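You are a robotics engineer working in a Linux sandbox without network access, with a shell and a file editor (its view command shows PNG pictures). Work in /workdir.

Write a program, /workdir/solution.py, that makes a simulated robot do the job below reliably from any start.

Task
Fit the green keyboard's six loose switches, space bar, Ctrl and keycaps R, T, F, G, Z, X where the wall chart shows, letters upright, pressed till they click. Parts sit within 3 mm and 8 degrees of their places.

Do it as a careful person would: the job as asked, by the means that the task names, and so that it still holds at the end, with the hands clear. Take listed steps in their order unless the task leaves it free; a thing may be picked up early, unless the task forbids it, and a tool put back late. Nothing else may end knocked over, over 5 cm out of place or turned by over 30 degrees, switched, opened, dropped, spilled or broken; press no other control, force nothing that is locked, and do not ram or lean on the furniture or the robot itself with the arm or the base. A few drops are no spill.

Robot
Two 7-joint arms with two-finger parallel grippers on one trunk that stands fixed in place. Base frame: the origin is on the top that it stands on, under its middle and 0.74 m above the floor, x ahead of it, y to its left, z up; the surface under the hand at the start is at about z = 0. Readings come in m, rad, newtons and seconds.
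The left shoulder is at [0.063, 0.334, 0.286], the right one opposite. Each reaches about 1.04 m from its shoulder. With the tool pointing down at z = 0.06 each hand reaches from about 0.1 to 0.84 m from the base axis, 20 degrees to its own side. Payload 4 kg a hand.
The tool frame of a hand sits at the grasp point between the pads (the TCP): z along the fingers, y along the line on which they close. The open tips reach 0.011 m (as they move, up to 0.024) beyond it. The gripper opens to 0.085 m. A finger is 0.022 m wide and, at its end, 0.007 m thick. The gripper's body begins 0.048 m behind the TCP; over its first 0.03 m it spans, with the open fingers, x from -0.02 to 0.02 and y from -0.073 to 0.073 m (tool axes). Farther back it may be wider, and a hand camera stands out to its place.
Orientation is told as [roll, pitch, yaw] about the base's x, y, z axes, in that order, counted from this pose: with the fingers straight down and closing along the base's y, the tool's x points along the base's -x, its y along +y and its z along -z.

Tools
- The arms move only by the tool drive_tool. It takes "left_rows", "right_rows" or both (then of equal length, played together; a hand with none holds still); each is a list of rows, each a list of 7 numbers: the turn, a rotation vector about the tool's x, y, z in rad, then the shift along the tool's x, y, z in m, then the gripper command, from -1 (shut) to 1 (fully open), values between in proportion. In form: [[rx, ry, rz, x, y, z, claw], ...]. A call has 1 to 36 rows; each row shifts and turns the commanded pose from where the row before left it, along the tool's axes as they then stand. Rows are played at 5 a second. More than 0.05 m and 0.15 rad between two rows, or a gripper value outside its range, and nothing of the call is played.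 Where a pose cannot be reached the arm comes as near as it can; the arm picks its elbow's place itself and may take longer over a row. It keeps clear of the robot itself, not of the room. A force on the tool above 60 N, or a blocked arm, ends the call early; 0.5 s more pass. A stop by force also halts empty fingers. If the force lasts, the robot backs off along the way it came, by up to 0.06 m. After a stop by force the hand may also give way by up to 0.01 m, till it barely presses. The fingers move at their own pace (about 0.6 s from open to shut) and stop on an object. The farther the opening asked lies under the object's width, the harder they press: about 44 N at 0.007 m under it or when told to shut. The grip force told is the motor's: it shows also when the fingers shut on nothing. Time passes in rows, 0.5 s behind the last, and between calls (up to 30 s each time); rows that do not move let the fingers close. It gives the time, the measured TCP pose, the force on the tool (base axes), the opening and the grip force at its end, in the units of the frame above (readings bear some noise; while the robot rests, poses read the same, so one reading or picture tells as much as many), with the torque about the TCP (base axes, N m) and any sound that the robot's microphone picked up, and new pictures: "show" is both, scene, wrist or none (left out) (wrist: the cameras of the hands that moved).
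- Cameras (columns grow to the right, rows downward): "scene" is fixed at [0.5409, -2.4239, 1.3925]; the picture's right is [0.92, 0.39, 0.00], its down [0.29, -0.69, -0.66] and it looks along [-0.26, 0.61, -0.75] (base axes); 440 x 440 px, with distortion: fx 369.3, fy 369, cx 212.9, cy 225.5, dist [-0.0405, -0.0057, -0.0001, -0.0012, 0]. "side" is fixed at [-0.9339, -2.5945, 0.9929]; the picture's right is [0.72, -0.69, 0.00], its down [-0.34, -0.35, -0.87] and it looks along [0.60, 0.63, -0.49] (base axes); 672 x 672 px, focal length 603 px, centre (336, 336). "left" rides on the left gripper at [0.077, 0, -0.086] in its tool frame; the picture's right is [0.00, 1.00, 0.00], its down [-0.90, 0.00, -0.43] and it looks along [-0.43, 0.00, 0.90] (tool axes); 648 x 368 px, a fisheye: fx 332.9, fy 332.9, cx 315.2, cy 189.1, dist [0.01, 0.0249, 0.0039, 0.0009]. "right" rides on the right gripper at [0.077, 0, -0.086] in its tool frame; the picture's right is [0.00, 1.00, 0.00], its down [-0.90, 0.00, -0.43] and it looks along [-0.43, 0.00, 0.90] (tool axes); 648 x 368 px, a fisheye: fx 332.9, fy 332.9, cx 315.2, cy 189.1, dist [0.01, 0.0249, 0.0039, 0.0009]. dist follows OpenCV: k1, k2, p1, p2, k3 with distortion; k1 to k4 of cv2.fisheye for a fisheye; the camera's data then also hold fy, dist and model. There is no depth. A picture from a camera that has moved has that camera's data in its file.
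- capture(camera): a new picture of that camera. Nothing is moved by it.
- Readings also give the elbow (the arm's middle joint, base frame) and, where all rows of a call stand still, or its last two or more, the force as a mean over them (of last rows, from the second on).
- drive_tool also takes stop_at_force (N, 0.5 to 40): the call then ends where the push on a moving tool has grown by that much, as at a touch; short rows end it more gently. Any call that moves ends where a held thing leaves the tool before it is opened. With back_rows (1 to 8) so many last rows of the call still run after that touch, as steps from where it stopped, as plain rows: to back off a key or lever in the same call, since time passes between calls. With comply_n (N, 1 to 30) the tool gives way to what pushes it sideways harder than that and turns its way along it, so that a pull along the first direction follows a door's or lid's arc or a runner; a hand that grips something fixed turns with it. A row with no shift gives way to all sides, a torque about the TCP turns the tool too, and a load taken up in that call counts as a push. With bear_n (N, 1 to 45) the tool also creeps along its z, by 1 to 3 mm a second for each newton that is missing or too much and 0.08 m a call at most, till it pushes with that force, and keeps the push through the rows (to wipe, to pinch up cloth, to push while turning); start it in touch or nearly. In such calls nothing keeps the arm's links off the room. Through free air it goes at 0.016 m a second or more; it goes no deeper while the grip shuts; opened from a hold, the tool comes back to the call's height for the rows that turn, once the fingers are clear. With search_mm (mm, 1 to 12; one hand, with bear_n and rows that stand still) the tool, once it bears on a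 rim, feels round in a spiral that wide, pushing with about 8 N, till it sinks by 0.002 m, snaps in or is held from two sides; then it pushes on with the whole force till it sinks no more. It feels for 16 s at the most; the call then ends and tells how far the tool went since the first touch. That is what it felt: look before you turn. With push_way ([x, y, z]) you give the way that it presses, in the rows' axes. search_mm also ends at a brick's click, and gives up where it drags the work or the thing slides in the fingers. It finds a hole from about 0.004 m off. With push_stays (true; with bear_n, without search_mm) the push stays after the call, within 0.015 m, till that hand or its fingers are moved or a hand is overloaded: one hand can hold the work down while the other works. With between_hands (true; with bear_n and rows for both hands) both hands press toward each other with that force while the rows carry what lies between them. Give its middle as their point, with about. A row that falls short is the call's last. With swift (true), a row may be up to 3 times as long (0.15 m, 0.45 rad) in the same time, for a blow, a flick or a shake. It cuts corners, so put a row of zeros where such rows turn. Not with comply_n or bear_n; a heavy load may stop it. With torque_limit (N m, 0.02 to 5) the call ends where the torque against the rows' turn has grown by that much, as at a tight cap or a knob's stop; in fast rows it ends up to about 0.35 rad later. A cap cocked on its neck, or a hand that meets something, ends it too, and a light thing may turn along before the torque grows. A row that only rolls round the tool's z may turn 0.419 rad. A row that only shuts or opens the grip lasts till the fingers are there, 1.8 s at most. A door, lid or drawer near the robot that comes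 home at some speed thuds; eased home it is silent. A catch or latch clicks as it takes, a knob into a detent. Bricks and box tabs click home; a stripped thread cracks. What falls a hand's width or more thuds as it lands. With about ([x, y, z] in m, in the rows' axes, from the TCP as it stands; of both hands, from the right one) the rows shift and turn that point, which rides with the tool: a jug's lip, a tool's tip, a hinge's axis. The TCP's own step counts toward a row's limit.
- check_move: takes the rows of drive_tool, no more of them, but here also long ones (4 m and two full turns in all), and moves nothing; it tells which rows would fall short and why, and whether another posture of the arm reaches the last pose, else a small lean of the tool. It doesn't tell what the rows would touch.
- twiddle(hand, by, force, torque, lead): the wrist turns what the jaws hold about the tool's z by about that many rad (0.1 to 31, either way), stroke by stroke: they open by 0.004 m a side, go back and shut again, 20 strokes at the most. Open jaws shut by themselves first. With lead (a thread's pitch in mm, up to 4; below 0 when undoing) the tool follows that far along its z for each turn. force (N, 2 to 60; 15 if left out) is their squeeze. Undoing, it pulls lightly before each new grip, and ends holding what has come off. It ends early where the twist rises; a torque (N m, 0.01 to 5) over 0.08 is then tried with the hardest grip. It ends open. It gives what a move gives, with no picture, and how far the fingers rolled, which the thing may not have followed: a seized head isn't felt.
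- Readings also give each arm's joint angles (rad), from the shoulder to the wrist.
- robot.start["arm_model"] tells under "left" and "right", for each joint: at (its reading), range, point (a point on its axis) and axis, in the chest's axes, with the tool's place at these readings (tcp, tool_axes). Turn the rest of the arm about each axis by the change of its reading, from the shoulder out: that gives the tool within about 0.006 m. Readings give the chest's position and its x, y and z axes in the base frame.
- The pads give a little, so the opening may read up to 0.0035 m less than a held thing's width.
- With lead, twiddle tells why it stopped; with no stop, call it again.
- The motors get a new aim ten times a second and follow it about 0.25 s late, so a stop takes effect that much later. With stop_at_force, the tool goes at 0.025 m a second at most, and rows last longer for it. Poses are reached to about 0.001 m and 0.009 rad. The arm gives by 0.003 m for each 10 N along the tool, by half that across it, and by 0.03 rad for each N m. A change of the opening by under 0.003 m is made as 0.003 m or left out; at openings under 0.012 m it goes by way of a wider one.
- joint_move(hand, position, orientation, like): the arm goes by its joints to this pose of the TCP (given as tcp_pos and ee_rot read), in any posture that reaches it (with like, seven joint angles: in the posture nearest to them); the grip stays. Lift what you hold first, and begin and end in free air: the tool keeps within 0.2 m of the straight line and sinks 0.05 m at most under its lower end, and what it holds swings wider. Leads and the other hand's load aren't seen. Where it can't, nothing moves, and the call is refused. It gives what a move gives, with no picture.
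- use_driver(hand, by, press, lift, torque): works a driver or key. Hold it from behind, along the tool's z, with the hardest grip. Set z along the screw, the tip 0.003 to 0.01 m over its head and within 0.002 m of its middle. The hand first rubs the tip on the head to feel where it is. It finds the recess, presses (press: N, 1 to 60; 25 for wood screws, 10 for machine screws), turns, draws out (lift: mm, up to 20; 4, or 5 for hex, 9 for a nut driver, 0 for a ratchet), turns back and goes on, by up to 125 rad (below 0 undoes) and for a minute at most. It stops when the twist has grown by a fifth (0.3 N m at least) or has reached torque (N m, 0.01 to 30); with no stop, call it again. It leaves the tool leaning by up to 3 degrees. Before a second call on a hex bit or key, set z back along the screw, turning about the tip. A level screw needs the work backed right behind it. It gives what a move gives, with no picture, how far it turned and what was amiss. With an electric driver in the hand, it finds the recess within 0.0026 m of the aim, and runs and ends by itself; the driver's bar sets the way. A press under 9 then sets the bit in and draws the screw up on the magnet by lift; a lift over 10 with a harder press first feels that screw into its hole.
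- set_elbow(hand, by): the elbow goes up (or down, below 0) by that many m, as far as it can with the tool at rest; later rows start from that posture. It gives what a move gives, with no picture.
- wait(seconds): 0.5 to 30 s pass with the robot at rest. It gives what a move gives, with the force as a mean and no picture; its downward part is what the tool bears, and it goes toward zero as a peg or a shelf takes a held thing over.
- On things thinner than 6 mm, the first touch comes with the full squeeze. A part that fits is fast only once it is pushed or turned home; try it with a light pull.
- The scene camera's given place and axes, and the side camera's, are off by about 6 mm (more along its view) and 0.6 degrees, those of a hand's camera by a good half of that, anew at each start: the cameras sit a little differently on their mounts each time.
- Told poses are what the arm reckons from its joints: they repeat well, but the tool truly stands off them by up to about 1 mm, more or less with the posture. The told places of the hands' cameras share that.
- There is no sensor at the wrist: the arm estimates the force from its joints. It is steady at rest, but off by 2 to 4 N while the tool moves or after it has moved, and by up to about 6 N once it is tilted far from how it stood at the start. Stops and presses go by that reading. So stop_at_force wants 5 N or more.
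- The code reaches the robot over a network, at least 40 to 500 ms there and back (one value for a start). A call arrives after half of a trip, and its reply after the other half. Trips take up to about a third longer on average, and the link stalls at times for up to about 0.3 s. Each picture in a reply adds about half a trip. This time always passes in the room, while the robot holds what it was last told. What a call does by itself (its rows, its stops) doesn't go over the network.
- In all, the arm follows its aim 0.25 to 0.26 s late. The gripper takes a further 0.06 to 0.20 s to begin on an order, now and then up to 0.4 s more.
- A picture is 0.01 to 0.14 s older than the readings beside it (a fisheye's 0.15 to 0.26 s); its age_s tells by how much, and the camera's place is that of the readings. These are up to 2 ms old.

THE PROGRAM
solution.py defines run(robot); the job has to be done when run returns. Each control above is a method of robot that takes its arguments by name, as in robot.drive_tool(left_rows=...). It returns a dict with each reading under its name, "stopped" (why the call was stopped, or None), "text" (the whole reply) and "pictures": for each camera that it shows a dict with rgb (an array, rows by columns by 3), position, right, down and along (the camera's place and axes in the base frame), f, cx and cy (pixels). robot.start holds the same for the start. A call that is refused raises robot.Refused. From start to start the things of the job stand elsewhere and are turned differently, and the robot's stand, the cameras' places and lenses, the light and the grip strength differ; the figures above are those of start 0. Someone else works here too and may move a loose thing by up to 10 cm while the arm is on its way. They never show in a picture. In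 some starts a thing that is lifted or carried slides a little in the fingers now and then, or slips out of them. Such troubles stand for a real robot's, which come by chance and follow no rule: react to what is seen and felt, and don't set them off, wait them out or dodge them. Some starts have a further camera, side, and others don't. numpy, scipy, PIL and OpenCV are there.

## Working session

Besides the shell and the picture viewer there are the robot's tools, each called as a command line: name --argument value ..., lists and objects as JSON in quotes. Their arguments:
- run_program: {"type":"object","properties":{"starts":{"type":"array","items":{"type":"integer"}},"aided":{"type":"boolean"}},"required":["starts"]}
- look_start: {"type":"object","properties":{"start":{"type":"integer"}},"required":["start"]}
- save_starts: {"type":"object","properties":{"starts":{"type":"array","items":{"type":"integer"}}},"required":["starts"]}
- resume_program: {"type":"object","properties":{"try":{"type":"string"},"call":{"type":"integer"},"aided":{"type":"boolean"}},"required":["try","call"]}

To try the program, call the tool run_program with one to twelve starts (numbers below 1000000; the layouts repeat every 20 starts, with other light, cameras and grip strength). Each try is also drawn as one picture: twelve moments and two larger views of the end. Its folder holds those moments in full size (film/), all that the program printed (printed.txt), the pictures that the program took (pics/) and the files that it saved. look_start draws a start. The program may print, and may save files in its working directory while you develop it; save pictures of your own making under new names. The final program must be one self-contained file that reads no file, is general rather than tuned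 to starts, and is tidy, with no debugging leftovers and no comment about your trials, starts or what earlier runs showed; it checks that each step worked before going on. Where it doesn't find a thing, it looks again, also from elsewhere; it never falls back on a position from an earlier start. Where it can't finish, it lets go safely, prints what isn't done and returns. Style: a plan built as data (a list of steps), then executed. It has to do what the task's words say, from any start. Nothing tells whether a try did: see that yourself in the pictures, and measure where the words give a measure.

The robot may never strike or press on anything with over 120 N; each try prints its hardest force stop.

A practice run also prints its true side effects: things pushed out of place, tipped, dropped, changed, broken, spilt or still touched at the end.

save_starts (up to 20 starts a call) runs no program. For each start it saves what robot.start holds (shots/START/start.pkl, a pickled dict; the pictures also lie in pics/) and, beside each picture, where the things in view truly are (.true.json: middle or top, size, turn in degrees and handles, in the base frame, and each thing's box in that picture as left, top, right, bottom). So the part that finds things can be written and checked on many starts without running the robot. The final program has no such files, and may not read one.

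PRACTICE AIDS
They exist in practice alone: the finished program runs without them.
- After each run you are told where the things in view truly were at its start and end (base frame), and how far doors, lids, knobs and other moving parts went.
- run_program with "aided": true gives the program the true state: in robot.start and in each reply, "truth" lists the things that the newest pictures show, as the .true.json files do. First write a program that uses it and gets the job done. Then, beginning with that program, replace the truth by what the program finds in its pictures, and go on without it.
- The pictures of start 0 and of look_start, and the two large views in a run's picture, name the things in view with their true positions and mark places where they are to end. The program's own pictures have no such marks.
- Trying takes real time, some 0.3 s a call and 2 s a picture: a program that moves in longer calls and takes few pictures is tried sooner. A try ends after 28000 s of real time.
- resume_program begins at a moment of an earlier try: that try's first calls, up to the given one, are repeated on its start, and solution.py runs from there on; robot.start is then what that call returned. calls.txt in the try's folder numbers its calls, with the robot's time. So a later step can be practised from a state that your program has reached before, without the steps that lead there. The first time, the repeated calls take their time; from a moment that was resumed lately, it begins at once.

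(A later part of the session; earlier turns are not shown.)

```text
truly, at the start (base frame, m): red key switch middle [0.387, 0.049, 0.01], turned -107.0 degrees; red key switch middle [0.397, 0.016, 0.01], turned -85.0 degrees; red key switch middle [0.409, -0.015, 0.01], turned -74.0 degrees; red key switch middle [0.418, 0.058, 0.01], turned -58.0 degrees; brown key switch middle [0.427, 0.029, 0.01], turned -61.0 degrees; brown key switch middle [0.439, -0.005, 0.01], turned -63.0 degrees; letter keycap middle [0.376, 0.257, 0.009], turned -67.0 degrees; letter keycap middle [0.376, 0.221, 0.009], turned -93.0 degrees; letter keycap middle [0.378, 0.189, 0.009], turned -72.0 degrees; letter keycap middle [0.411, 0.258, 0.009], turned -87.0 degrees; letter keycap middle [0.413, 0.223, 0.009], turned -72.0 degrees; letter keycap middle [0.412, 0.187, 0.009], turned -78.0 degrees; space bar middle [0.337, -0.144, 0.005], turned -49.0 degrees; control keycap middle [0.228, -0.138, 0.005], turned 26.0 degrees; kettle lid middle [0.611, 0.454, 0.215], turned to -0.0 degrees (shut 0.0, open 82.0); kettle middle [0.61, 0.426, 0.114], turned -90.0 degrees
truly, at the end (base frame, m): red key switch middle [0.315, 0.095, 0.014], turned -177.0 degrees; red key switch middle [0.391, 0.071, 0.012], turned 3.0 degrees; red key switch middle [0.406, 0.002, 0.01], turned -75.0 degrees; red key switch middle [0.416, 0.075, 0.01], turned -60.0 degrees; brown key switch middle [0.296, 0.103, 0.014], turned -87.0 degrees; brown key switch middle [0.436, 0.011, 0.01], turned -63.0 degrees; letter keycap middle [0.291, 0.198, 0.028], turned -88.0 degrees; letter keycap middle [0.292, 0.179, 0.028], turned -86.0 degrees; letter keycap middle [0.378, 0.19, 0.009], turned -72.0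 degrees; letter keycap middle [0.411, 0.259, 0.009], turned -87.0 degrees; letter keycap middle [0.251, 0.239, 0.028], turned -86.0 degrees; letter keycap middle [0.413, 0.188, 0.009], turned -78.0 degrees; space bar middle [0.285, -0.207, 0.005], turned -50.0 degrees; control keycap middle [0.23, 0.278, 0.028], turned -89.0 degrees; keycap middle [0.416, -0.045, 0.028], turned -44.0 degrees; keycap middle [0.438, -0.065, 0.028], turned -49.0 degrees
truly, parts that move: kettle lid turns from 0 (shut) to 82 (open) degrees: -0 at the start, -0 to -0 on the way, -0 at the end; home key socket slides from 0 (shut) to 0 (open) mm: -0 at the start, -0 to -0 on the way, -0 at the end; volume down button slides from 0 (shut) to 2 (open) mm: -0 at the start, -0 to -0 on the way, -0 at the end; right key socket slides from 0 (shut) to 0 (open) mm: -0 at the start, -0 to -0 on the way, -0 at the end; end key socket slides from 0 (shut) to 0 (open) mm: -0 at the start, -0 to -0 on the way, -0 at the end; switch stem slides from 0 (shut) to 3 (open) mm: -0 at the start, -0 to 3.2 on the way, -0 at the end; back key socket slides from 0 (shut) to 0 (open) mm: -0 at the start, -0 to -0 on the way, -0 at the end; backslash key socket slides from 0 (shut) to 0 (open) mm: -0 at the start, -0 to -0 on the way, -0 at the end
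fit the R keycap: dropped
fit the red switch on 0: dropped
fit the T keycap: dropped
fit the T keycap: T did not click home
fit the T keycap: T did not click home
fit the Ctrl keycap: dropped
fit the red switch on -: dropped
fit the red switch on -: the fingers cannot get down the sides of the fallen part
fit the red switch on -: the jaws closed on nothing
fit the red switch on -: the right arm stopped: stopped in row 2 (right hand): the held thing left the tool
fit the red switch on -: the jaws closed on nothing
fit the Z keycap: dropped
fit the Z keycap: the jaws closed on nothing
fit the brown switch on O: dropped
Not done: fit the red switch on -

start 158: the program ran to its end; ended at 2219 s after 1425 calls; force stops 0; side effects: blue keycap tipped; blue keycap was pushed out of place; blue keycap came off; picture: runs/028_start158/film.png
truly, at the start (base frame, m): red key switch middle [0.376, 0.145, 0.01], turned -125.0 degrees; red key switch middle [0.376, 0.11, 0.01], turned -103.0 degrees; red key switch middle [0.378, 0.078, 0.01], turned -92.0 degrees; red key switch middle [0.408, 0.145, 0.01], turned -75.0 degrees; brown key switch middle [0.409, 0.114, 0.01], turned -79.0 degrees; brown key switch middle [0.409, 0.078, 0.01], turned -81.0 degrees; letter keycap middle [0.379, 0.301, 0.009], turned -63.0 degrees; letter keycap middle [0.382, 0.265, 0.009], turned -89.0 degrees; letter keycap middle [0.385, 0.233, 0.009], turned -68.0 degrees; letter keycap middle [0.414, 0.304, 0.009], turned -83.0 degrees; letter keycap middle [0.418, 0.269, 0.009], turned -68.0 degrees; letter keycap middle [0.42, 0.233, 0.009], turned -74.0 degrees; space bar middle [0.303, -0.205, 0.005], turned -21.0 degrees; control keycap middle [0.223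, -0.022, 0.005], turned 141.0 degrees; kettle lid middle [0.611, 0.504, 0.215], turned to -0.0 degrees (shut 0.0, open 82.0); kettle middle [0.61, 0.476, 0.114], turned -90.0 degrees
truly, at the end (base frame, m): red key switch middle [0.319, 0.079, 0.014], turned -88.0 degrees; red key switch middle [0.345, 0.08, 0.009], turned -92.0 degrees; red key switch middle [0.318, 0.107, 0.014], turned 3.0 degrees; red key switch middle [0.409, 0.143, 0.01], turned -76.0 degrees; brown key switch middle [0.408, 0.113, 0.01], turned -76.0 degrees; brown key switch middle [0.42, 0.1, 0.01], turned -76.0 degrees; letter keycap middle [0.388, 0.282, 0.009], turned -74.0 degrees; letter keycap middle [0.384, 0.244, 0.009], turned -89.0 degrees; letter keycap middle [0.274, 0.243, 0.028], turned -86.0 degrees; letter keycap middle [0.274, 0.224, 0.028], turned -83.0 degrees; letter keycap middle [0.421, 0.248, 0.009], turned -68.0 degrees; letter keycap middle [0.423, 0.212, 0.009], turned -74.0 degrees; space bar middle [0.237, 0.211, 0.028], turned 90.0 degrees; control keycap middle [0.223, -0.022, 0.005], turned 141.0 degrees; home key socket middle [0.32, 0.05, 0.007], slid to -0.0 (shut 0.0, open 0.0); page up key socket middle [0.301, 0.05, 0.007], slid to -0.0 (shut 0.0, open 0.0)
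truly, parts that move: kettle lid turns from 0 (shut) to 82 (open) degrees: -0 at the start, -0 to -0 on the way, -0 at the end; home key socket slides from 0 (shut) to 0 (open) mm: -0 at the start, -0 to -0 on the way, -0 at the end; page up key socket slides from 0 (shut) to 0 (open) mm: -0 at the start, -0 to -0 on the way, -0 at the end; volume down button slides from 0 (shut) to 2 (open) mm: -0 at the start, -0 to -0 on the way, -0 at the end; channel down button slides from 0 (shut) to 2 (open) mm: -0 at the start, -0 to -0 on the way, -0 at the end; right key socket slides from 0 (shut) to 0 (open) mm: -0 at the start, -0 to -0 on the way, -0 at the end; end key socket slides from 0 (shut) to 0 (open) mm: -0 at the start, -0 to -0 on the way, -0 at the end; switch stem slides from 0 (shut) to 3 (open) mm: -0 at the start, -0 to 3.2 on the way, -0 at the end
fit the R keycap: the fingers cannot get down the sides of the fallen part
fit the R keycap: the fingers cannot get down the sides of the fallen part
fit the R keycap: the fingers cannot get down the sides of the fallen part
fit the R keycap: the jaws closed on nothing
fit the R keycap: the fingers cannot get down the sides of the fallen part
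fit the red switch on =: dropped
fit the F keycap: dropped
fit the Space keycap: dropped
fit the Space keycap: Space did not click home
fit the red switch on Back: dropped
fit the red switch on Back: the fingers cannot get down the sides of the fallen part
fit the G keycap: dropped
fit the G keycap: the right arm stopped: stopped in row 2 (right hand): the held thing left the tool
fit the brown switch on Home: dropped
fit the brown switch on Home: the fingers cannot get down the sides of the fallen part
fit the brown switch on Home: the fingers cannot get down the sides of the fallen part
fit the brown switch on Home: the fingers cannot get down the sides of the fallen part
fit the brown switch on Home: the brown does not come to stand upright
Not done: fit the R keycap; fit the brown switch on Home

start 159: the program ran to its end; ended at 1747 s after 945 calls; force stops 0; side effects: none; picture: runs/028_start159/film.png
truly, at the start (base frame, m): red key switch middle [0.326, 0.062, 0.01], turned -124.0 degrees; red key switch middle [0.327, 0.027, 0.01], turned -102.0 degrees; red key switch middle [0.329, -0.005, 0.01], turned -91.0 degrees; red key switch middle [0.359, 0.062, 0.01], turned -74.0 degrees; brown key switch middle [0.359, 0.031, 0.01], turned -78.0 degrees; brown key switch middle [0.361, -0.005, 0.01], turned -80.0 degrees; letter keycap middle [0.337, 0.202, 0.009], turned -73.0 degrees; letter keycap middle [0.333, 0.166, 0.009], turned -99.0 degrees; letter keycap middle [0.331, 0.134, 0.009], turned -78.0 degrees; letter keycap middle [0.372, 0.199, 0.009], turned -93.0 degrees; letter keycap middle [0.37, 0.164, 0.009], turned -78.0 degrees; letter keycap middle [0.365, 0.128, 0.009], turned -84.0 degrees; space bar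 middle [0.319, -0.215, 0.005], turned -83.0 degrees; control keycap middle [0.208, -0.175, 0.005], turned -127.0 degrees; keycap middle [0.47, -0.03, 0.028], turned -81.0 degrees; keycap middle [0.465, 0.0, 0.028], turned -81.0 degrees
truly, at the end (base frame, m): red key switch middle [0.333, 0.063, 0.01], turned -124.0 degrees; red key switch middle [0.389, -0.323, 0.008], turned -151.0 degrees; red key switch middle [0.332, -0.005, 0.01], turned -98.0 degrees; red key switch middle [0.362, 0.062, 0.01], turned -79.0 degrees; brown key switch middle [0.363, 0.035, 0.01], turned -80.0 degrees; brown key switch middle [0.369, -0.006, 0.01], turned -85.0 degrees; letter keycap middle [0.241, 0.148, 0.028], turned -87.0 degrees; letter keycap middle [0.333, 0.166, 0.009], turned -99.0 degrees; letter keycap middle [0.222, 0.142, 0.028], turned -88.0 degrees; letter keycap middle [0.372, 0.199, 0.009], turned -93.0 degrees; letter keycap middle [0.37, 0.164, 0.009], turned -78.0 degrees; letter keycap middle [0.366, 0.128, 0.009], turned -84.0 degrees; space bar middle [0.319, -0.215, 0.005], turned -83.0 degrees; control keycap middle [0.208, -0.175, 0.005], turned -127.0 degrees; home key socket middle [0.27, -0.05, 0.007], slid to -0.0 (shut 0.0, open 0.0); page up key socket middle [0.251, -0.051, 0.007], slid to -0.0 (shut 0.0, open 0.0)
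truly, parts that move: desk fan vanes turns from 0 (shut) to 180 (open) degrees: 0 at the start, 0 to 0 on the way, 0 at the end; page up key socket slides from 0 (shut) to 0 (open) mm: -0 at the start, -0 to -0 on the way, -0 at the end; page down key socket slides from 0 (shut) to 0 (open) mm: -0 at the start, -0 to -0 on the way, -0 at the end; back key socket slides from 0 (shut) to 0 (open) mm: -0 at the start, -0 to -0 on the way, -0 at the end; backslash key socket slides from 0 (shut) to 0 (open) mm: -0 at the start, -0 to -0 on the way, -0 at the end; quote key socket slides from 0 (shut) to 0 (open) mm: -0 at the start, -0 to -0 on the way, -0 at the end; shift key socket slides from 0 (shut) to 0 (open) mm: -0 at the start, -0 to -0 on the way, -0 at the end; switch stem slides from 0 (shut) to 3 (open) mm: -0 at the start, -0 to -0 on the way, -0 at the end
fit the R keycap: dropped
fit the R keycap: the fingers find no room around the R
fit the R keycap: the fingers find no room around the R
fit the red switch on -: dropped
fit the red switch on -: the jaws closed on nothing
fit the red switch on -: the jaws closed on nothing
fit the red switch on -: the right arm stopped: stopped in row 2 (right hand): the held thing left the tool
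fit the red switch on -: the right arm stopped: stopped in row 2 (right hand): the held thing left the tool
fit the F keycap: dropped
Not done: fit the red switch on -
```

```bash
cd /workdir && ls runs | tail -14 && for r in runs/028_*; do echo "$r: $(grep RESULT $r/log.txt | sed 's/#[0-9]* RESULT fit the //' | tr '\n' ';')"; done
```

```text
027_start141
027_start142
028_start143
028_start144
028_start145
028_start146
028_start152
028_start153
028_start154
028_start155
028_start156
028_start157
028_start158
028_start159
runs/028_start143: R keycap ok 2;red switch on 0 FAILED 5;
runs/028_start144: R keycap ok 2;red switch on 0 ok 2;T keycap ok 2;
runs/028_start145: R keycap FAILED 5;red switch on 0 ok 4;T keycap ok 3;Ctrl keycap ok 2;
runs/028_start146: R keycap ok 2;red switch on 0 ok 2;T keycap FAILED 5;
runs/028_start152: R keycap ok 2;red switch on 0 FAILED 5;T keycap ok 2;Ctrl keycap ok 2;red switch on - FAILED 3;
runs/028_start153: R keycap ok 3;red switch on - ok 4;T keycap ok 2;
runs/028_start154: R keycap ok 2;red switch on - FAILED 5;G keycap ok 2;Ctrl keycap ok 2;red switch on Back FAILED 2;
runs/028_start155: R keycap ok 4;red switch on = ok 2;T keycap ok 3;
runs/028_start156: R keycap ok 2;red switch on - ok 2;T keycap ok 2;Space keycap ok 2;brown switch on Home ok 2;F keycap ok 2;brown switch on O ok 2;
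runs/028_start157: R keycap ok 2;red switch on 0 ok 2;T keycap ok 4;Ctrl keycap ok 2;red switch on - FAILED 5;Z keycap ok 3;brown switch on O ok 2;
runs/028_start158: R keycap FAILED 5;red switch on = ok 2;F keycap ok 2;Space keycap ok 3;red switch on Back ok 3;G keycap ok 3;brown switch on Home FAILED 5;
runs/028_start159: R keycap ok 4;red switch on - FAILED 5;F keycap ok 2;
```

```bash
cd /workdir && sed -n '1,/RESULT/p' runs/028_start158/log.txt | cut -c1-260
```

```text
#5 kb 0.30057654 [275.2 192.5  13.9] 0.03999999999999938 [0. 0. 4. 0. 0. 0.]
#10 cal [-3.5 -0.4  5.5  1.6  8.9 -7.4] [274.79 190.73  13.71] 0.054663244376412214
#10 loose red red red brown brown red F T X R Z G
#10 trays [array([398., 268.,  18.]), array([393., 115.,  18.])]
#10 == R R 0 45.2
#11  seen R ('R', 0.94)
#11  drag R turn [-90.   0.  -4.] clear [-1.1  1.1  1.4] [ 4.6 -8.9 -2.4] [8.  0.8 0. ]
#12   in [ 0.1  0.  -0.4] [-0.8  0.5 -0.1] 1.2
#13  seen R ('R', 0.94)
#13  tray [405.6 213.1  14.8] [  2.9 -28.9   0. ] -3.04
#14  seen R ('R', 0.94)
#14  salvage [388.3 277.3  13.6] 0.29 [8.2 8.2] [389.1 274.5  15.2] [('lette', [389.0, 277.0, 9.0], -75.0, 0), ('lette', [416.0, 277.0, 9.0], -83.0, 0)]
#14 TROUBLE the fingers cannot get down the sides of the fallen part [434.  244.4  49.4] 
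#14 == R R 1 112.3
#18  lumps [388. 277.  14.] [([390.0, 278.0, 15.0], 0.38)] [('lette', [389.0, 277.0, 9.0], 0), ('space', [303.0, -205.0, 5.0], 0), ('contr', [223.0, -22.0, 5.0], 0)]
#19   upright? [389.8 278.1  13.6] ('R', 0.94) [('lette', [389.0, 277.0, 9.0], -75.0, 0), ('lette', [416.0, 277.0, 9.0], -83.0, 0)]
#20  seen R ('R', 0.93)
#20  salvage [388.2 277.1  13.6] 0.29 [8.2 8.2] [389.1 274.2  15.2] [('lette', [389.0, 277.0, 9.0], -75.0, 0), ('lette', [416.0, 277.0, 9.0], -83.0, 0)]
#20 TROUBLE the fingers cannot get down the sides of the fallen part [434.4 246.1  49.1] 
#20 == R R 2 129.4
#24  lumps [388. 277.  14.] [([391.0, 278.0, 14.0], 0.26)] [('lette', [389.0, 277.0, 9.0], 0), ('space', [303.0, -205.0, 5.0], 0), ('contr', [223.0, -22.0, 5.0], 0)]
#29  lumps [268. 277.  14.] [([391.0, 278.0, 14.0], 0.26)] [('lette', [389.0, 277.0, 9.0], 0), ('space', [303.0, -205.0, 5.0], 0), ('contr', [223.0, -22.0, 5.0], 0)]
#36  lumps [388. 107.  14.] [([391.0, 278.0, 14.0], 0.26), ([362.0, 122.0, 18.0], 0.21)] [('lette', [389.0, 277.0, 9.0], 0), ('space', [303.0, -205.0, 5.0], 0), ('contr', [223.0, -22.0, 5.0], 0)]
#37   upright? [390.7 277.6  13.6] ('R', 0.94) [('lette', [389.0, 277.0, 9.0], -75.0, 0), ('lette', [416.0, 277.0, 9.0], -83.0, 0)]
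#38  seen R ('R', 0.93)
#38  salvage [388.2 277.4  13.6] 0.29 [8.2 8.2] [389.1 274.6  15.2] [('lette', [389.0, 277.0, 9.0], -75.0, 0), ('lette', [416.0, 277.0, 9.0], -83.0, 0)]
#38 TROUBLE the fingers cannot get down the sides of the fallen part [435.8 245.7  49.4] 
#38 == R R 3 177.1
#42  lumps [388. 277.  14.] [] [('lette', [389.0, 277.0, 9.0], 0), ('space', [303.0, -205.0, 5.0], 0), ('contr', [223.0, -22.0, 5.0], 0)]
#47  lumps [268. 277.  14.] [([328.0, 210.0, 25.0], 0.26)] [('lette', [389.0, 277.0, 9.0], 0), ('space', [303.0, -205.0, 5.0], 0), ('contr', [223.0, -22.0, 5.0], 0)]
#54  lumps [388. 107.  14.] [([328.0, 210.0, 25.0], 0.26), ([367.0, 124.0, 16.0], 0.22), ([424.0, 90.0, 27.0], 0.24)] [('lette', [389.0, 277.0, 9.0], 0), ('space', [303.0, -205.0, 5.0], 0), ('contr', [223.0, -22.0, 5.0], 0)]
#55  salvage [327.7 210.4  25.5] 3.14 [ 6.  10.7] [327.7 210.4  20.8] []
#57   grab [-0.1  0.1 -0.6] [-180.    0.    0.] 37.3 4.3 False
#57 TROUBLE the jaws closed on nothing [327.6 210.6  20.2] 
#57 == R R 4 257.3
#61  lumps [388. 277.  14.] [] [('lette', [389.0, 277.0, 9.0], 0), ('space', [303.0, -205.0, 5.0], 0), ('contr', [223.0, -22.0, 5.0], 0)]
#66  lumps [268. 277.  14.] [] [('lette', [389.0, 277.0, 9.0], 0), ('space', [303.0, -205.0, 5.0], 0), ('contr', [223.0, -22.0, 5.0], 0)]
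#73  lumps [388. 107.  14.] [] [('lette', [389.0, 277.0, 9.0], 0), ('space', [303.0, -205.0, 5.0], 0), ('contr', [223.0, -22.0, 5.0], 0)]
#80 loose Ctrl Space red red red brown brown red F T X R Z G
#81  seen R ('R', 0.93)
#81  salvage [388.4 277.5  13.6] 0.29 [8.2 8.2] [389.2 274.6  15.2] [('lette', [389.0, 277.0, 9.0], -75.0, 0), ('lette', [416.0, 277.0, 9.0], -83.0, 0)]
#81 TROUBLE the fingers cannot get down the sides of the fallen part [433.6 246.1  49.7] 
#81 RESULT fit the R keycap FAILED 5
```

```bash
cd /workdir && for s in 155 159; do echo "--- $s"; sed -n '/== R R 0/,/RESULT/p' runs/028_start$s/log.txt | cut -c1-200; done
```

```text
--- 155
#10 == R R 0 46.1
#11  seen R ('R', 0.93)
#11  drag R turn [-90.   0.  -4.] clear [-1.   0.7  1.5] [ 2.3 -7.1 -2.4] [ 6.  -0.4  0. ]
#12   in [-0.3  0.5 -0.5] [0.2 0.4 0.3] 1.5
#13  seen R ('R', 0.93)
#13  drag R turn [-90.   0.   0.] clear [0.2 0.5 0.5] [ 0.   0.  -1.8] [-4.   0.3  0. ]
#14   in [-0.1 -0.1 -0.5] [0.1 0.1 0.2] 1.2
#15  seen R ('R', 0.92)
#15  drag R turn [-90.   0.  -4.] clear [-1.3  1.3  1.8] [-0.1 -0.  -2.4] [ 4.  -0.2  0. ]
#16   in [ 0.1  0.6 -0.4] [0.3 0.5 0.5] 1.6
#17  seen R ('R', 0.92)
#17  drag R turn [-90.   0.   0.] clear [-1.3  1.   0.5] [ -0.1 -10.   -1.8] [-4.   0.2  0. ]
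#18   in [ 0.1  0.  -0.4] [ 0.   0.  -0.1] 1.5
#19  seen R ('R', 0.92)
#19  drag R turn [-90.   0.  -4.] clear [-1.4  1.3  1.5] [-0.1  0.  -2.4] [ 4.  -0.2  0. ]
#20   in [-0.1  0.3 -0.3] [-0.3  0.3  0.6] 1.5
#20 TROUBLE the fingers find no room around the R [391.5 166.6  22.8] 
#20 == R R 1 194.8
#21  seen R ('R', 0.93)
#21  drag R turn [-90.   0.   0.] clear [-1.   0.5  0.5] [ 0.   0.  -1.8] [-4.   0.2  0. ]
#22   in [ 0.3  0.1 -0.6] [ 0.3 -0.4  0.7] 0.3
#23  seen R ('R', 0.92)
#23  drag R turn [-90.   0.  -4.] clear [-0.9  1.3  2.2] [-0.1  0.  -2.4] [ 4.  -0.1  0. ]
#24   in [ 0.2 -0.  -0.6] [-0.1  0.3  0.4] 0.9
#25  seen R ('R', 0.92)
#25  pick R turn -90.0 clear 1.2 [ 0.   0.  -4.2]
#26   in [ 0.2  0.3 -0.7] [ 0.1 -0.1  0.3] 0.4
#26   shut [ 0.1 -0.2  0.4] 16.1 17.4
#26 DROPPED 0.85 [305.6 109.4  40.9]
#26 TROUBLE dropped [305.6 109.4  40.9] 
#26 == R R 2 278.4
#33  lumps [306. 109.  41.] [([314.0, 115.0, 30.0], 0.66)] [('lette', [313.0, 115.0, 26.0], 36), ('lette', [418.0, 162.0, 9.0], 0)]
#34  salvage [313.6 115.4  30. ] 1.57 [10.  10.7] [313.6 115.4  23.9] [('lette', [313.0, 115.0, 26.0], -87.0, 36)]
#36 TROUBLE the right arm stopped: stopped in row 2 (right hand): the held thing left the tool; the commanded pose is now the measured one [312.8 116.6  26.6] 
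#36 == R R 3 335.6
#43  lumps [306. 109.  41.] [] [('lette', [310.0, 180.0, 99.0], 81), ('lette', [418.0, 162.0, 9.0], 0)]
#50  lumps [426. 109.  41.] [] [('lette', [431.0, 180.0, 98.0], 81)]
#57  lumps [186. 109.  41.] [] [('lette', [190.0, 180.0, 98.0], 81)]
#64 loose Space F red red red T X brown brown red Z G Ctrl
#68 loose Space F red red T red X brown red brown Z G Ctrl
#75  lumps [306. 109.  41.] [([368.0, 129.0, 22.0], 0.25)] [('lette', [284.0, 249.0, 5.0], 180)]
#82  lumps [426. 109.  41.] [([368.0, 129.0, 22.0], 0.25)] [('lette', [284.0, 249.0, 5.0], 180)]
#89  lumps [186. 109.  41.] [([368.0, 129.0, 22.0], 0.25)] [('lette', [284.0, 249.0, 5.0], 180)]
#96  lumps [306. -61.  41.] [([368.0, 129.0, 22.0], 0.25)] [('lette', [284.0, 249.0, 5.0], 180)]
#101  lumps [306. 279.  41.] [([285.0, 250.0, 9.0], 0.79), ([368.0, 129.0, 22.0], 0.25)] [('lette', [284.0, 249.0, 5.0], 180)]
#102  salvage [285.2 250.3   9. ] 2.55 [7.6 7.9] [285.2 250.3   1.2] [('lette', [284.0, 249.0, 5.0], 57.0, 180)]
#104   grab [-0.1 -0.1  0.2] [-124.    0.    0.] 31.2 16.1 True
#104   down [-0.4  0.7  0.3] True
#105   lump [ 376.1 -154.6    6. ] 2.41 0.3 -3.02
#105   upright? [ 375.7 -154.6    9.6] ('R', 0.84) []
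#106   grab [ 0.3  0.2 -0.6] [-132.    0.    0.] 32.0 16.1 True
#106   down [-0.3  0.4 -0.4] True
#106   grab [-0.3  0.5 -0.2] [-42.  49.   0.] 28.0 16.1 True
#106   down [-0.1  0.2  0.2] True
#107   lump [ 370.9 -163.7    6. ] 1.13 4.3 -2.84
#107   upright? [ 370.6 -163.5    9.6] None [('lette', [368.0, -165.0, 8.0], 138.0, 90)]
#107   grab [ 0.1  0.4 -0.6] [-115.    0.    0.] 32.0 18.0 True
#107   down [ 0.1 -0.1  0.4] True
#107   grab [ 0.6 -0.1  0.6] [-42.  49.   0.] 28.0 16.4 True
#107   down [-0.5  0.3 -0.2] True
#108   lump [ 367.9 -160.5    6. ] 2.43 0.3 2.73
#108   upright? [ 367.7 -160.4    9.6] ('R', 0.94) [('lette', [368.0, -162.0, 5.0], 136.0, 0)]
#109  seen R ('R', 0.94)
#109  pick R turn 0.0 clear 6.1 [ 0.   0.  -4.2]
#110   in [ 0.1 -0.1 -0.5] [ 0.5 -0.3  0.2] 0.2
#110   shut [ 0.6 -0.3  0.2] 16.1 18.2
#111   kb 0.36 [ 0.3 -2.1]
#111   hold [-0.6  0.3 -4.4] [-0.3  0.1 -4.4] 0.9 0.019
#111   set [-0.7 -0.4 -0.6] 1.2
#112   kb 0.3 [-0.5  0.3]
#112   on key ('R', 0.93, [-0.3, 0.1], 1.4)
#112   press heard: snap [(16.4, 5.0), (16.2, 11.0), (16.1, 13.2), (15.2, 15.3)]
#112 RESULT fit the R keycap ok 4
--- 159
#10 == R R 0 51.5
#11  seen R ('R', 0.93)
#11  drag R turn [-90.   0.  -4.] clear [-1.   0.7  1.5] [ 2.3 -7.2 -2.4] [ 6.  -0.5  0. ]
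#12   in [-0.3  0.1 -0.5] [0.3 0.6 0.2] 1.3
#13  seen R ('R', 0.93)
#13  pick R turn -90.0 clear 1.0 [ 0.1 -5.  -4.2]
#14   in [ 0.7  0.2 -0.5] [-0.5 -0.8  0. ] 0.4
#14   shut [-0.5 -0.7  0. ] 15.9 17.6
#14 DROPPED 0.41 [301.1 177.2  42.5]
#14 TROUBLE dropped [301.1 177.2  42.5] 
#14 == R R 1 129.7
#21  lumps [301. 177.  43.] [([302.0, 197.0, 9.0], 0.43)] [('lette', [304.0, 198.0, 5.0], 0)]
#22   upright? [302.1 196.7   9.6] ('R', 0.93) [('lette', [304.0, 198.0, 5.0], -88.0, 0)]
#23  seen R ('R', 0.92)
#23  drag R turn [-0.  0. -0.] clear [-0.4  2.1  2.4] [-7.5 -0.3 -1.8] [-0.2  4.   0. ]
#24   in [-0.   0.2 -0.6] [-0.1  0.2  0.1] 0.8
#25  seen R ('R', 0.94)
#25  drag R turn [0. 0. 0.] clear [-0.5  2.   1.8] [-7.5 -0.6 -1.8] [ 0.3 -6.   0. ]
#26   in [ 0.1 -0.1 -0.5] [0.4 0.5 0.6] 0.7
#27  seen R ('R', 0.92)
#27  drag R turn [-180.    0.    0.] clear [-0.6  1.8  2.7] [-7.5 -0.5 -1.8] [-0.2  4.   0. ]
#28   in [ 0.8  0.3 -0.5] [-0.4 -0.5  0.1] 0.1
#29  seen R ('R', 0.93)
#29  drag R turn [0. 0. 0.] clear [-0.5  1.9  1.8] [-7.5 -0.6 -1.8] [ 0.3 -6.   0. ]
#30   in [-0.3 -0.1 -0.4] [ 0.3 -0.1  0.4] 1.5
#31  seen R ('R', 0.93)
#31  drag R turn [-180.    0.    0.] clear [-1.5  3.5  4.8] [-10.   -0.7  -1.8] [-0.3  6.   0. ]
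#32   in [ 0.8 -0.1 -0.4] [0.2 0.1 0.9] -0.2
#32 TROUBLE the fingers find no room around the R [294.5 201.4  19.3] 
#32 == R R 2 318.8
#33  seen R ('R', 0.95)
#33  drag R turn [-0.  0. -0.] clear [-0.6  1.8  2.4] [-7.5 -0.4 -1.8] [-0.2  4.   0. ]
#34   in [-0.2 -0.2 -0.6] [0.2 0.1 0.8] 1.7
#35  seen R ('R', 0.94)
#35  drag R turn [-180.    0.   -0.] clear [-0.7  1.8  1.9] [-7.5 -0.7 -1.8] [ 0.3 -6.   0. ]
#36   in [ 0.9  0.5 -0.4] [-0.5  0.5  0.3] 0.4
#37  seen R ('R', 0.93)
#37  drag R turn [-0.  0. -0.] clear [-2.   3.6  4.8] [-10.   -0.7  -1.8] [-0.3  6.   0. ]
#38   in [ 0.2 -0.4 -0.8] [-0.1 -0.8  0.6] 0.3
#39  seen R ('R', 0.92)
#39  drag R turn [-180.    0.    0.] clear [-0.8  1.7  3.1] [-7.5 -0.5 -1.8] [-0.4  8.   0. ]
#40   in [ 0.7  0.3 -0.5] [0.5 0.6 0.3] 0.4
#41  seen R ('R', 0.94)
#41  drag R turn [ 0.  0. -0.] clear [0.1 2.6 4.1] [-7.5 -0.6 -1.8] [-0.3  6.   0. ]
#42   in [-0.3 -0.1 -0.7] [-0.1  0.1  0.2] 0.1
#42 TROUBLE the fingers find no room around the R [295.1 217.9  19.2] 
#42 == R R 3 489.1
#43  seen R ('R', 0.95)
#43  pick R turn -180.0 clear 1.3 [-5.  -0.3 -4.2]
#44   in [ 0.6  0.1 -0.5] [ 0.1 -0.3 -0.1] 0.7
#44   shut [ 0.1 -0.4 -0.4] 15.9 16.9
#45   kb 0.3 [-0.2 -0.2]
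#45   hold [ 4.9  0.4 -3.8] [ 5.3  0.1 -3.8] 0.86 0.008
#45   set [ 0.4 -0.3 -0.4] -0.5
#46   kb 0.31 [-0.6  0.1]
#46   on key ('R', 0.93, [-0.0, -0.4], 1.2)
#46   press heard: snap [(16.4, 6.0), (16.2, 11.5), (15.8, 13.3), (15.1, 15.6)]
#46 RESULT fit the R keycap ok 4
```

```bash
cd /workdir && for r in runs/028_*; do echo "--- $r"; sed -n '/== R R 0/,/DROPPED/p' $r/log.txt | grep -E "drag|pick|TROUBLE|eased" | cut -c1-130 | head -4; done; echo; for r in runs/028_*; do grep -E "drag [FGZX]" $r/log.txt | cut -c1-130 | sed "s/^/${r#runs/028_start} /"; done
```

```text
--- runs/028_start143
#11  drag R turn [-90.   0.  -4.] clear [-0.9  1.3  2.3] [ 2.8 -7.  -2.4] [ 6. -0.  0.]
#13  pick R turn -90.0 clear 1.1 [ 0.4 -5.  -4.2]
--- runs/028_start144
#11  drag R turn [-90.   0.  -4.] clear [-1.   0.6  1.5] [ 3.  -6.9 -2.4] [6.  0.2 0. ]
#13  drag R turn [-90.   0.   0.] clear [-1.3  0.5  0.5] [ 0.   0.  -1.8] [-4.  -0.1  0. ]
#15  drag R turn [-0.  0.  0.] clear [-0.9  0.4  2.5] [-2.5 -0.2 -1.8] [ 0.4 -8.   0. ]
#16   eased 0.3
--- runs/028_start145
#11  drag R turn [-90.   0.  -4.] clear [-0.9  1.   1.7] [ 2.9 -6.9 -2.4] [6.  0.1 0. ]
#13  drag R turn [0. 0. 0.] clear [ 0.3 -0.1  2.2] [-9.9 -1.2 -1.8] [ 0.1 -8.   0. ]
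#14   eased 0.2
#15  drag R turn [0. 0. 4.] clear [0.8 1.5 1.1] [-0.   0.1 -2.4] [ 0. -4.  0.]
--- runs/028_start146
#11  drag R turn [-90.   0.  -4.] clear [-0.9  0.9  1.6] [ 2.6 -7.  -2.4] [ 6.  -0.2  0. ]
#13  drag R turn [0. 0. 0.] clear [-0.9  0.2  2.4] [-10.   -0.6  -1.8] [-0.3 -8.   0. ]
#14   eased 0.3
#15  drag R turn [-0.  0.  4.] clear [0.  1.5 1. ] [-0.   0.1 -2.4] [-0.1 -4.   0. ]
--- runs/028_start152
#11  drag R turn [-90.   0.  -4.] clear [-1.   0.8  1.5] [ 3.8 -9.3 -2.4] [6. 0. 0.]
#13  drag R turn [-90.   0.   0.] clear [-0.1  0.5  0.5] [ 0.   0.  -1.8] [-4. -0.  0.]
#15  drag R turn [-90.   0.  -4.] clear [-2.   1.3  1.1] [-0.1 -0.  -2.4] [6.  0.1 0. ]
#17  pick R turn -90.0 clear 1.5 [ 0.   0.  -4.2]
--- runs/028_start153
#11  drag R turn [-90.   0.  -4.] clear [-0.9  1.   1.8] [ 3.6 -6.6 -2.4] [6.  0.8 0. ]
#13  drag R turn [0. 0. 0.] clear [ 0.1 -0.2  2.1] [-9.7 -2.6 -1.8] [ 1.  -7.9  0. ]
#14   eased 0.2
#15  pick R turn -90.0 clear 1.3 [ 1.2 -4.9 -4.2]
--- runs/028_start154
#11  drag R turn [-90.   0.  -4.] clear [-1.4  1.1  1.3] [ 3.5 -9.4 -2.4] [ 8.  -0.2  0. ]
#13  drag R turn [-90.   0.   0.] clear [0.  0.5 0.5] [ 0.   0.  -1.8] [-6.   0.1  0. ]
#15  drag R turn [-90.   0.  -4.] clear [-0.9  1.3  1.9] [-0.1 -0.  -2.4] [ 4. -0.  0.]
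#17  pick R turn -90.0 clear 1.3 [ 0.   0.  -4.2]
--- runs/028_start155
#11  drag R turn [-90.   0.  -4.] clear [-1.   0.7  1.5] [ 2.3 -7.1 -2.4] [ 6.  -0.4  0. ]
#13  drag R turn [-90.   0.   0.] clear [0.2 0.5 0.5] [ 0.   0.  -1.8] [-4.   0.3  0. ]
#15  drag R turn [-90.   0.  -4.] clear [-1.3  1.3  1.8] [-0.1 -0.  -2.4] [ 4.  -0.2  0. ]
#17  drag R turn [-90.   0.   0.] clear [-1.3  1.   0.5] [ -0.1 -10.   -1.8] [-4.   0.2  0. ]
--- runs/028_start156
#11  drag R turn [-90.   0.  -4.] clear [-0.9  0.9  1.7] [ 2.8 -7.  -2.4] [ 6. -0.  0.]
#13  drag R turn [-90.   0.   0.] clear [-0.2  0.5  0.5] [ 0.   0.  -1.8] [-4.  0.  0.]
#15  drag R turn [-90.   0.  -4.] clear [-0.9  1.3  1.2] [-0.1 -0.  -2.4] [6. 0. 0.]
#17  pick R turn -90.0 clear 1.7 [ 0.   0.  -4.2]
--- runs/028_start157
#11  drag R turn [-90.   0.  -0.] clear [-1.   0.4  1. ] [ 4.  -9.2 -1.8] [8.  0.2 0. ]
#13  drag R turn [0. 0. 4.] clear [-0.1  0.7  2.1] [-9.7 -2.3 -2.4] [ 0.2 -8.   0. ]
#15  pick R turn 0.0 clear 1.2 [-2.5 -0.5 -4.2]
--- runs/028_start158
#11  drag R turn [-90.   0.  -4.] clear [-1.1  1.1  1.4] [ 4.6 -8.9 -2.4] [8.  0.8 0. ]
#14 TROUBLE the fingers cannot get down the sides of the fallen part [434.  244.4  49.4] 
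#20 TROUBLE the fingers cannot get down the sides of the fallen part [434.4 246.1  49.1] 
#38 TROUBLE the fingers cannot get down the sides of the fallen part [435.8 245.7  49.4] 
--- runs/028_start159
#11  drag R turn [-90.   0.  -4.] clear [-1.   0.7  1.5] [ 2.3 -7.2 -2.4] [ 6.  -0.5  0. ]
#13  pick R turn -90.0 clear 1.0 [ 0.1 -5.  -4.2]

154 #78  drag G turn [-90.   0.   4.] clear [-0.9  1.3  3.1] [ 0.1 -0.  -2.4] [-6.  0.  0.]
156 #101  drag F turn [ 0.  0. -4.] clear [-0.9  1.3  3. ] [ 2.4  0.7 -2.4] [-0.  4.  0.]
158 #101  drag F turn [-0.  0. -4.] clear [-0.9  1.3  2. ] [ 2.3  0.9 -2.4] [-0.4  4.   0. ]
158 #103  drag F turn [0. 0. 0.] clear [0.7 0.7 0.8] [ 0.   0.  -1.8] [ 0.4 -4.   0. ]
158 #188  drag G turn [-0.  0.  0.] clear [-0.9  0.3  0.8] [ 0.   0.  -1.8] [ 0.6 -6.   0. ]
158 #190  drag G turn [ 0.  0. -0.] clear [-0.9  0.5  0.5] [ 0.   0.  -1.8] [-0.4  4.   0. ]
158 #192  drag G turn [-180.    0.   -4.] clear [-0.9  1.3  0.2] [-0.   0.1 -2.4] [ 0.5 -4.   0. ]
159 #123  drag F turn [-0.  0. -4.] clear [-0.9  1.3  1.8] [ 2.5  0.5 -2.4] [0.3 4.  0. ]
```

```bash
cd /workdir && cat show.sh; f(){ awk -v k="== $2 0" 'index($0,k){p=1} p{print} p&&/RESULT/{exit}' runs/028_start$1/log.txt | sed -n '/DROPPED/,$p' | grep -vE "  (kb|hold|in|down|on key|shut) " | cut -c1-${3:-210}; }; echo --143; f 143 "red 0" | head -60
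```

```text
# usage: show.sh run_start  'kind key'
awk -v k="== $2 " '/ == /{p=index($0,k)>0} p' runs/$1/log.txt | grep -v " kb \| off turn\| shut \|  hold\| set \|press" | sed 's/np.float64//g' | grep -v " change \|   in \|   in2 \| seen [A-Za-z]* (" | cut -c1-${3:-230}
--143
#28 DROPPED 0.72 [333.1 -17.3  34.8]
#28 TROUBLE dropped [333.1 -17.3  34.8] 
#28 == red 0 1 215.7
#35  lumps [333. -17.  35.] [([400.0, -13.0, 11.0], 0.2)] [('red k', [356.0, -9.0, 8.0], 141)]
#42  lumps [453. -17.  35.] [([400.0, -13.0, 11.0], 0.2), ([523.0, -58.0, 34.0], 0.34)] [('red k', [356.0, -9.0, 8.0], 141)]
#49  lumps [213. -17.  35.] [([400.0, -13.0, 11.0], 0.2), ([523.0, -58.0, 34.0], 0.34)] [('red k', [356.0, -9.0, 8.0], 141)]
#50   upright? [399.6 -12.8  14.8] None [('red k', [387.0, -13.0, 10.0], -133.0, 0), ('red k', [419.0, -17.0, 10.0], -83.0, 0)]
#50  salvage [399.6 -12.8  10.5] 3.14 [7.5 9.5] [399.6 -12.8  18.8] [('red k', [387.0, -13.0, 10.0], -133.0, 0), ('red k', [419.0, -17.0, 10.0], -83.0, 0)]
#50 TROUBLE the fingers cannot get down the sides of the fallen part [454.9 -12.7  50.1] 
#50 == red 0 2 274.8
#57  lumps [333. -17.  35.] [([324.0, 33.0, 25.0], 0.35), ([361.0, -6.0, 18.0], 0.22)] [('red k', [356.0, -9.0, 8.0], 141)]
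#58  salvage [324.1  33.2  25.5] 3.14 [6.  7.5] [330.1  33.2  20.8] []
#60   grab [-0.2 -0.2 -0.1] [-0.  0.  0.] 31.0 6.0 False
#60 TROUBLE the jaws closed on nothing [329.9  33.   20.6] 
#60 == red 0 3 324.9
#67  lumps [333. -17.  35.] [([354.0, -9.0, 12.0], 0.27)] [('red k', [356.0, -9.0, 8.0], 141)]
#74  lumps [453. -17.  35.] [([354.0, -9.0, 12.0], 0.27), ([523.0, -57.0, 34.0], 0.35), ([518.0, -56.0, 33.0], 0.33), ([523.0, -58.0, 34.0], 0.34)] [('red k', [356.0, -9.0, 8.0], 141)]
#81  lumps [213. -17.  35.] [([354.0, -9.0, 12.0], 0.27), ([523.0, -57.0, 34.0], 0.35), ([518.0, -56.0, 33.0], 0.33), ([523.0, -58.0, 34.0], 0.34)] [('red k', [356.0, -9.0, 8.0], 141)]
#82  salvage [354.1  -8.8  12. ] 1.57 [6. 6.] [345.1  -8.8   1.2] [('red k', [387.0, -13.0, 10.0], -133.0, 0), ('red k', [356.0, -9.0, 8.0], -36.0, 141)]
#84   grab [ 0.3  0.3 -0.1] [-180.    0.    0.] 28.0 18.4 True
#85   lump [ 410.1 -219.4    6. ] 1.82 1.6 -3.01
#85   upright? [ 409.5 -219.2   10.8] None [('red k', [410.0, -219.0, 8.0], 106.0, 141)]
#85   grab [-0.2  0.1 -0.2] [-166.    0.    0.] 32.0 15.6 True
#85   grab [ 0.4 -0.6 -1. ] [-55.  49.   0.] 28.0 15.6 True
#86   lump [ 411.6 -234.7    6. ] 2.19 3.7 -2.55
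#86   upright? [ 411.  -234.1   10.8] None [('red k', [411.0, -234.0, 8.0], 126.0, 141)]
#86   grab [ 0.1 -0.5 -0.1] [-144.    0.    0.] 32.0 15.6 True
#86   grab [ 0.7  0.4 -0.3] [-55.  49.   0.] 28.0 15.6 True
#87   lump [ 391.  -248.7    6. ] 2.27 0.6 1.36
#87   upright? [ 391.  -247.6   10.8] None [('red k', [391.0, -248.0, 8.0], 125.0, 141)]
#87   grab [-0.2  0.1  0.1] [-140.    0.    0.] 32.0 15.6 True
#87   detour [ 415.3 -228.9   32. ] [ 414.1 -227.3   32. ] [-4.11  0.    0.  ] [-0.96  0.85  0.  ]
#87   grab [-0.3 -0.1  0. ] [-55.  49.   0.] 28.0 15.6 True
#88   lump [ 390.6 -246.3    6. ] 2.11 0.8 1.56
#88   upright? [ 390.6 -245.3   10.8] None [('red k', [391.0, -246.0, 8.0], -57.0, 141)]
#88   grab [-0.  -0.6  0.5] [-59.   0.   0.] 32.0 17.2 True
#88   detour [ 413.5 -229.1   32. ] [ 414.1 -227.3   32. ] [-4.11  0.    0.  ] [-0.96  0.85  0.  ]
#88   grab [ 0.2 -0.3 -0. ] [-55.  49.   0.] 28.0 17.2 True
#89   lump [ 407.  -234.5    6. ] 1.57 1.0 3.11
#89   upright? [ 406.5 -233.9   10.8] ('brown', 0.55) [('red k', [409.0, -234.0, 8.0], -2.0, 106)]
#90  salvage [522.6 -57.3  34.5] 1.57 [10.7 10.7] [522.6 -57.3   1.2] [('keyca', [520.0, -80.0, 28.0], -81.0, 0), ('keyca', [515.0, -50.0, 28.0], -81.0, 0)]
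#92   grab [-0.9  0.1 17. ] [-90.   0.   0.] 37.3 15.9 True
#93   lump [ 432.9 -285.8    6. ] 2.03 0.9 -3.11
#93   upright? [ 432.2 -285.6   10.8] None []
#93   grab [-0.4  0.2  0.5] [-153.    0.    0.] 32.0 15.9 True
#93   grab [ 0.1 -0.4 -0.5] [-66.  49.   0.] 28.0 15.9 True
#94   lump [ 431.6 -298.9    6. ] 0.42 6.4 -3.14
#94   upright? [ 431.  -298.3   10.8] None [('keyca', [431.0, -299.0, 8.0], -66.0, 90)]
#94   grab [ 0.2  0.5 -0.5] [-156.    0.    0.] 32.0 15.9 True
#94   grab [ 0.7  0.4 -0.1] [-66.  49.   0.] 28.0 15.9 True
#95   lump [ 433.2 -298.9    6. ] 2.0 0.3 3.13
#95   upright? [ 432.6 -298.3   10.8] None []
#95   grab [ 0.1  0.6 -0.2] [-155.    0.    0.] 32.0 15.9 True
#95   grab [0.4 0.3 0.2] [-66.  49.   0.] 28.0 15.9 True
#96   lump [ 431.4 -298.5    6. ] 0.11 2.8 -2.82
#96   upright? [ 430.8 -297.9   10.8] None [('keyca', [431.0, -300.0, 8.0], -66.0, 90)]
#96   grab [ 0.3 -0.3  0.1] [-174.    0.    0.] 32.0 18.0 True
#96   grab [ 0.6 -0.1  0.2] [-66.  49.   0.] 28.0 18.0 True
#97   lump [ 430.9 -296.5    6. ] 2.03 0.9 -2.88
#97   upright? [ 430.3 -295.9   10.8] None []
```

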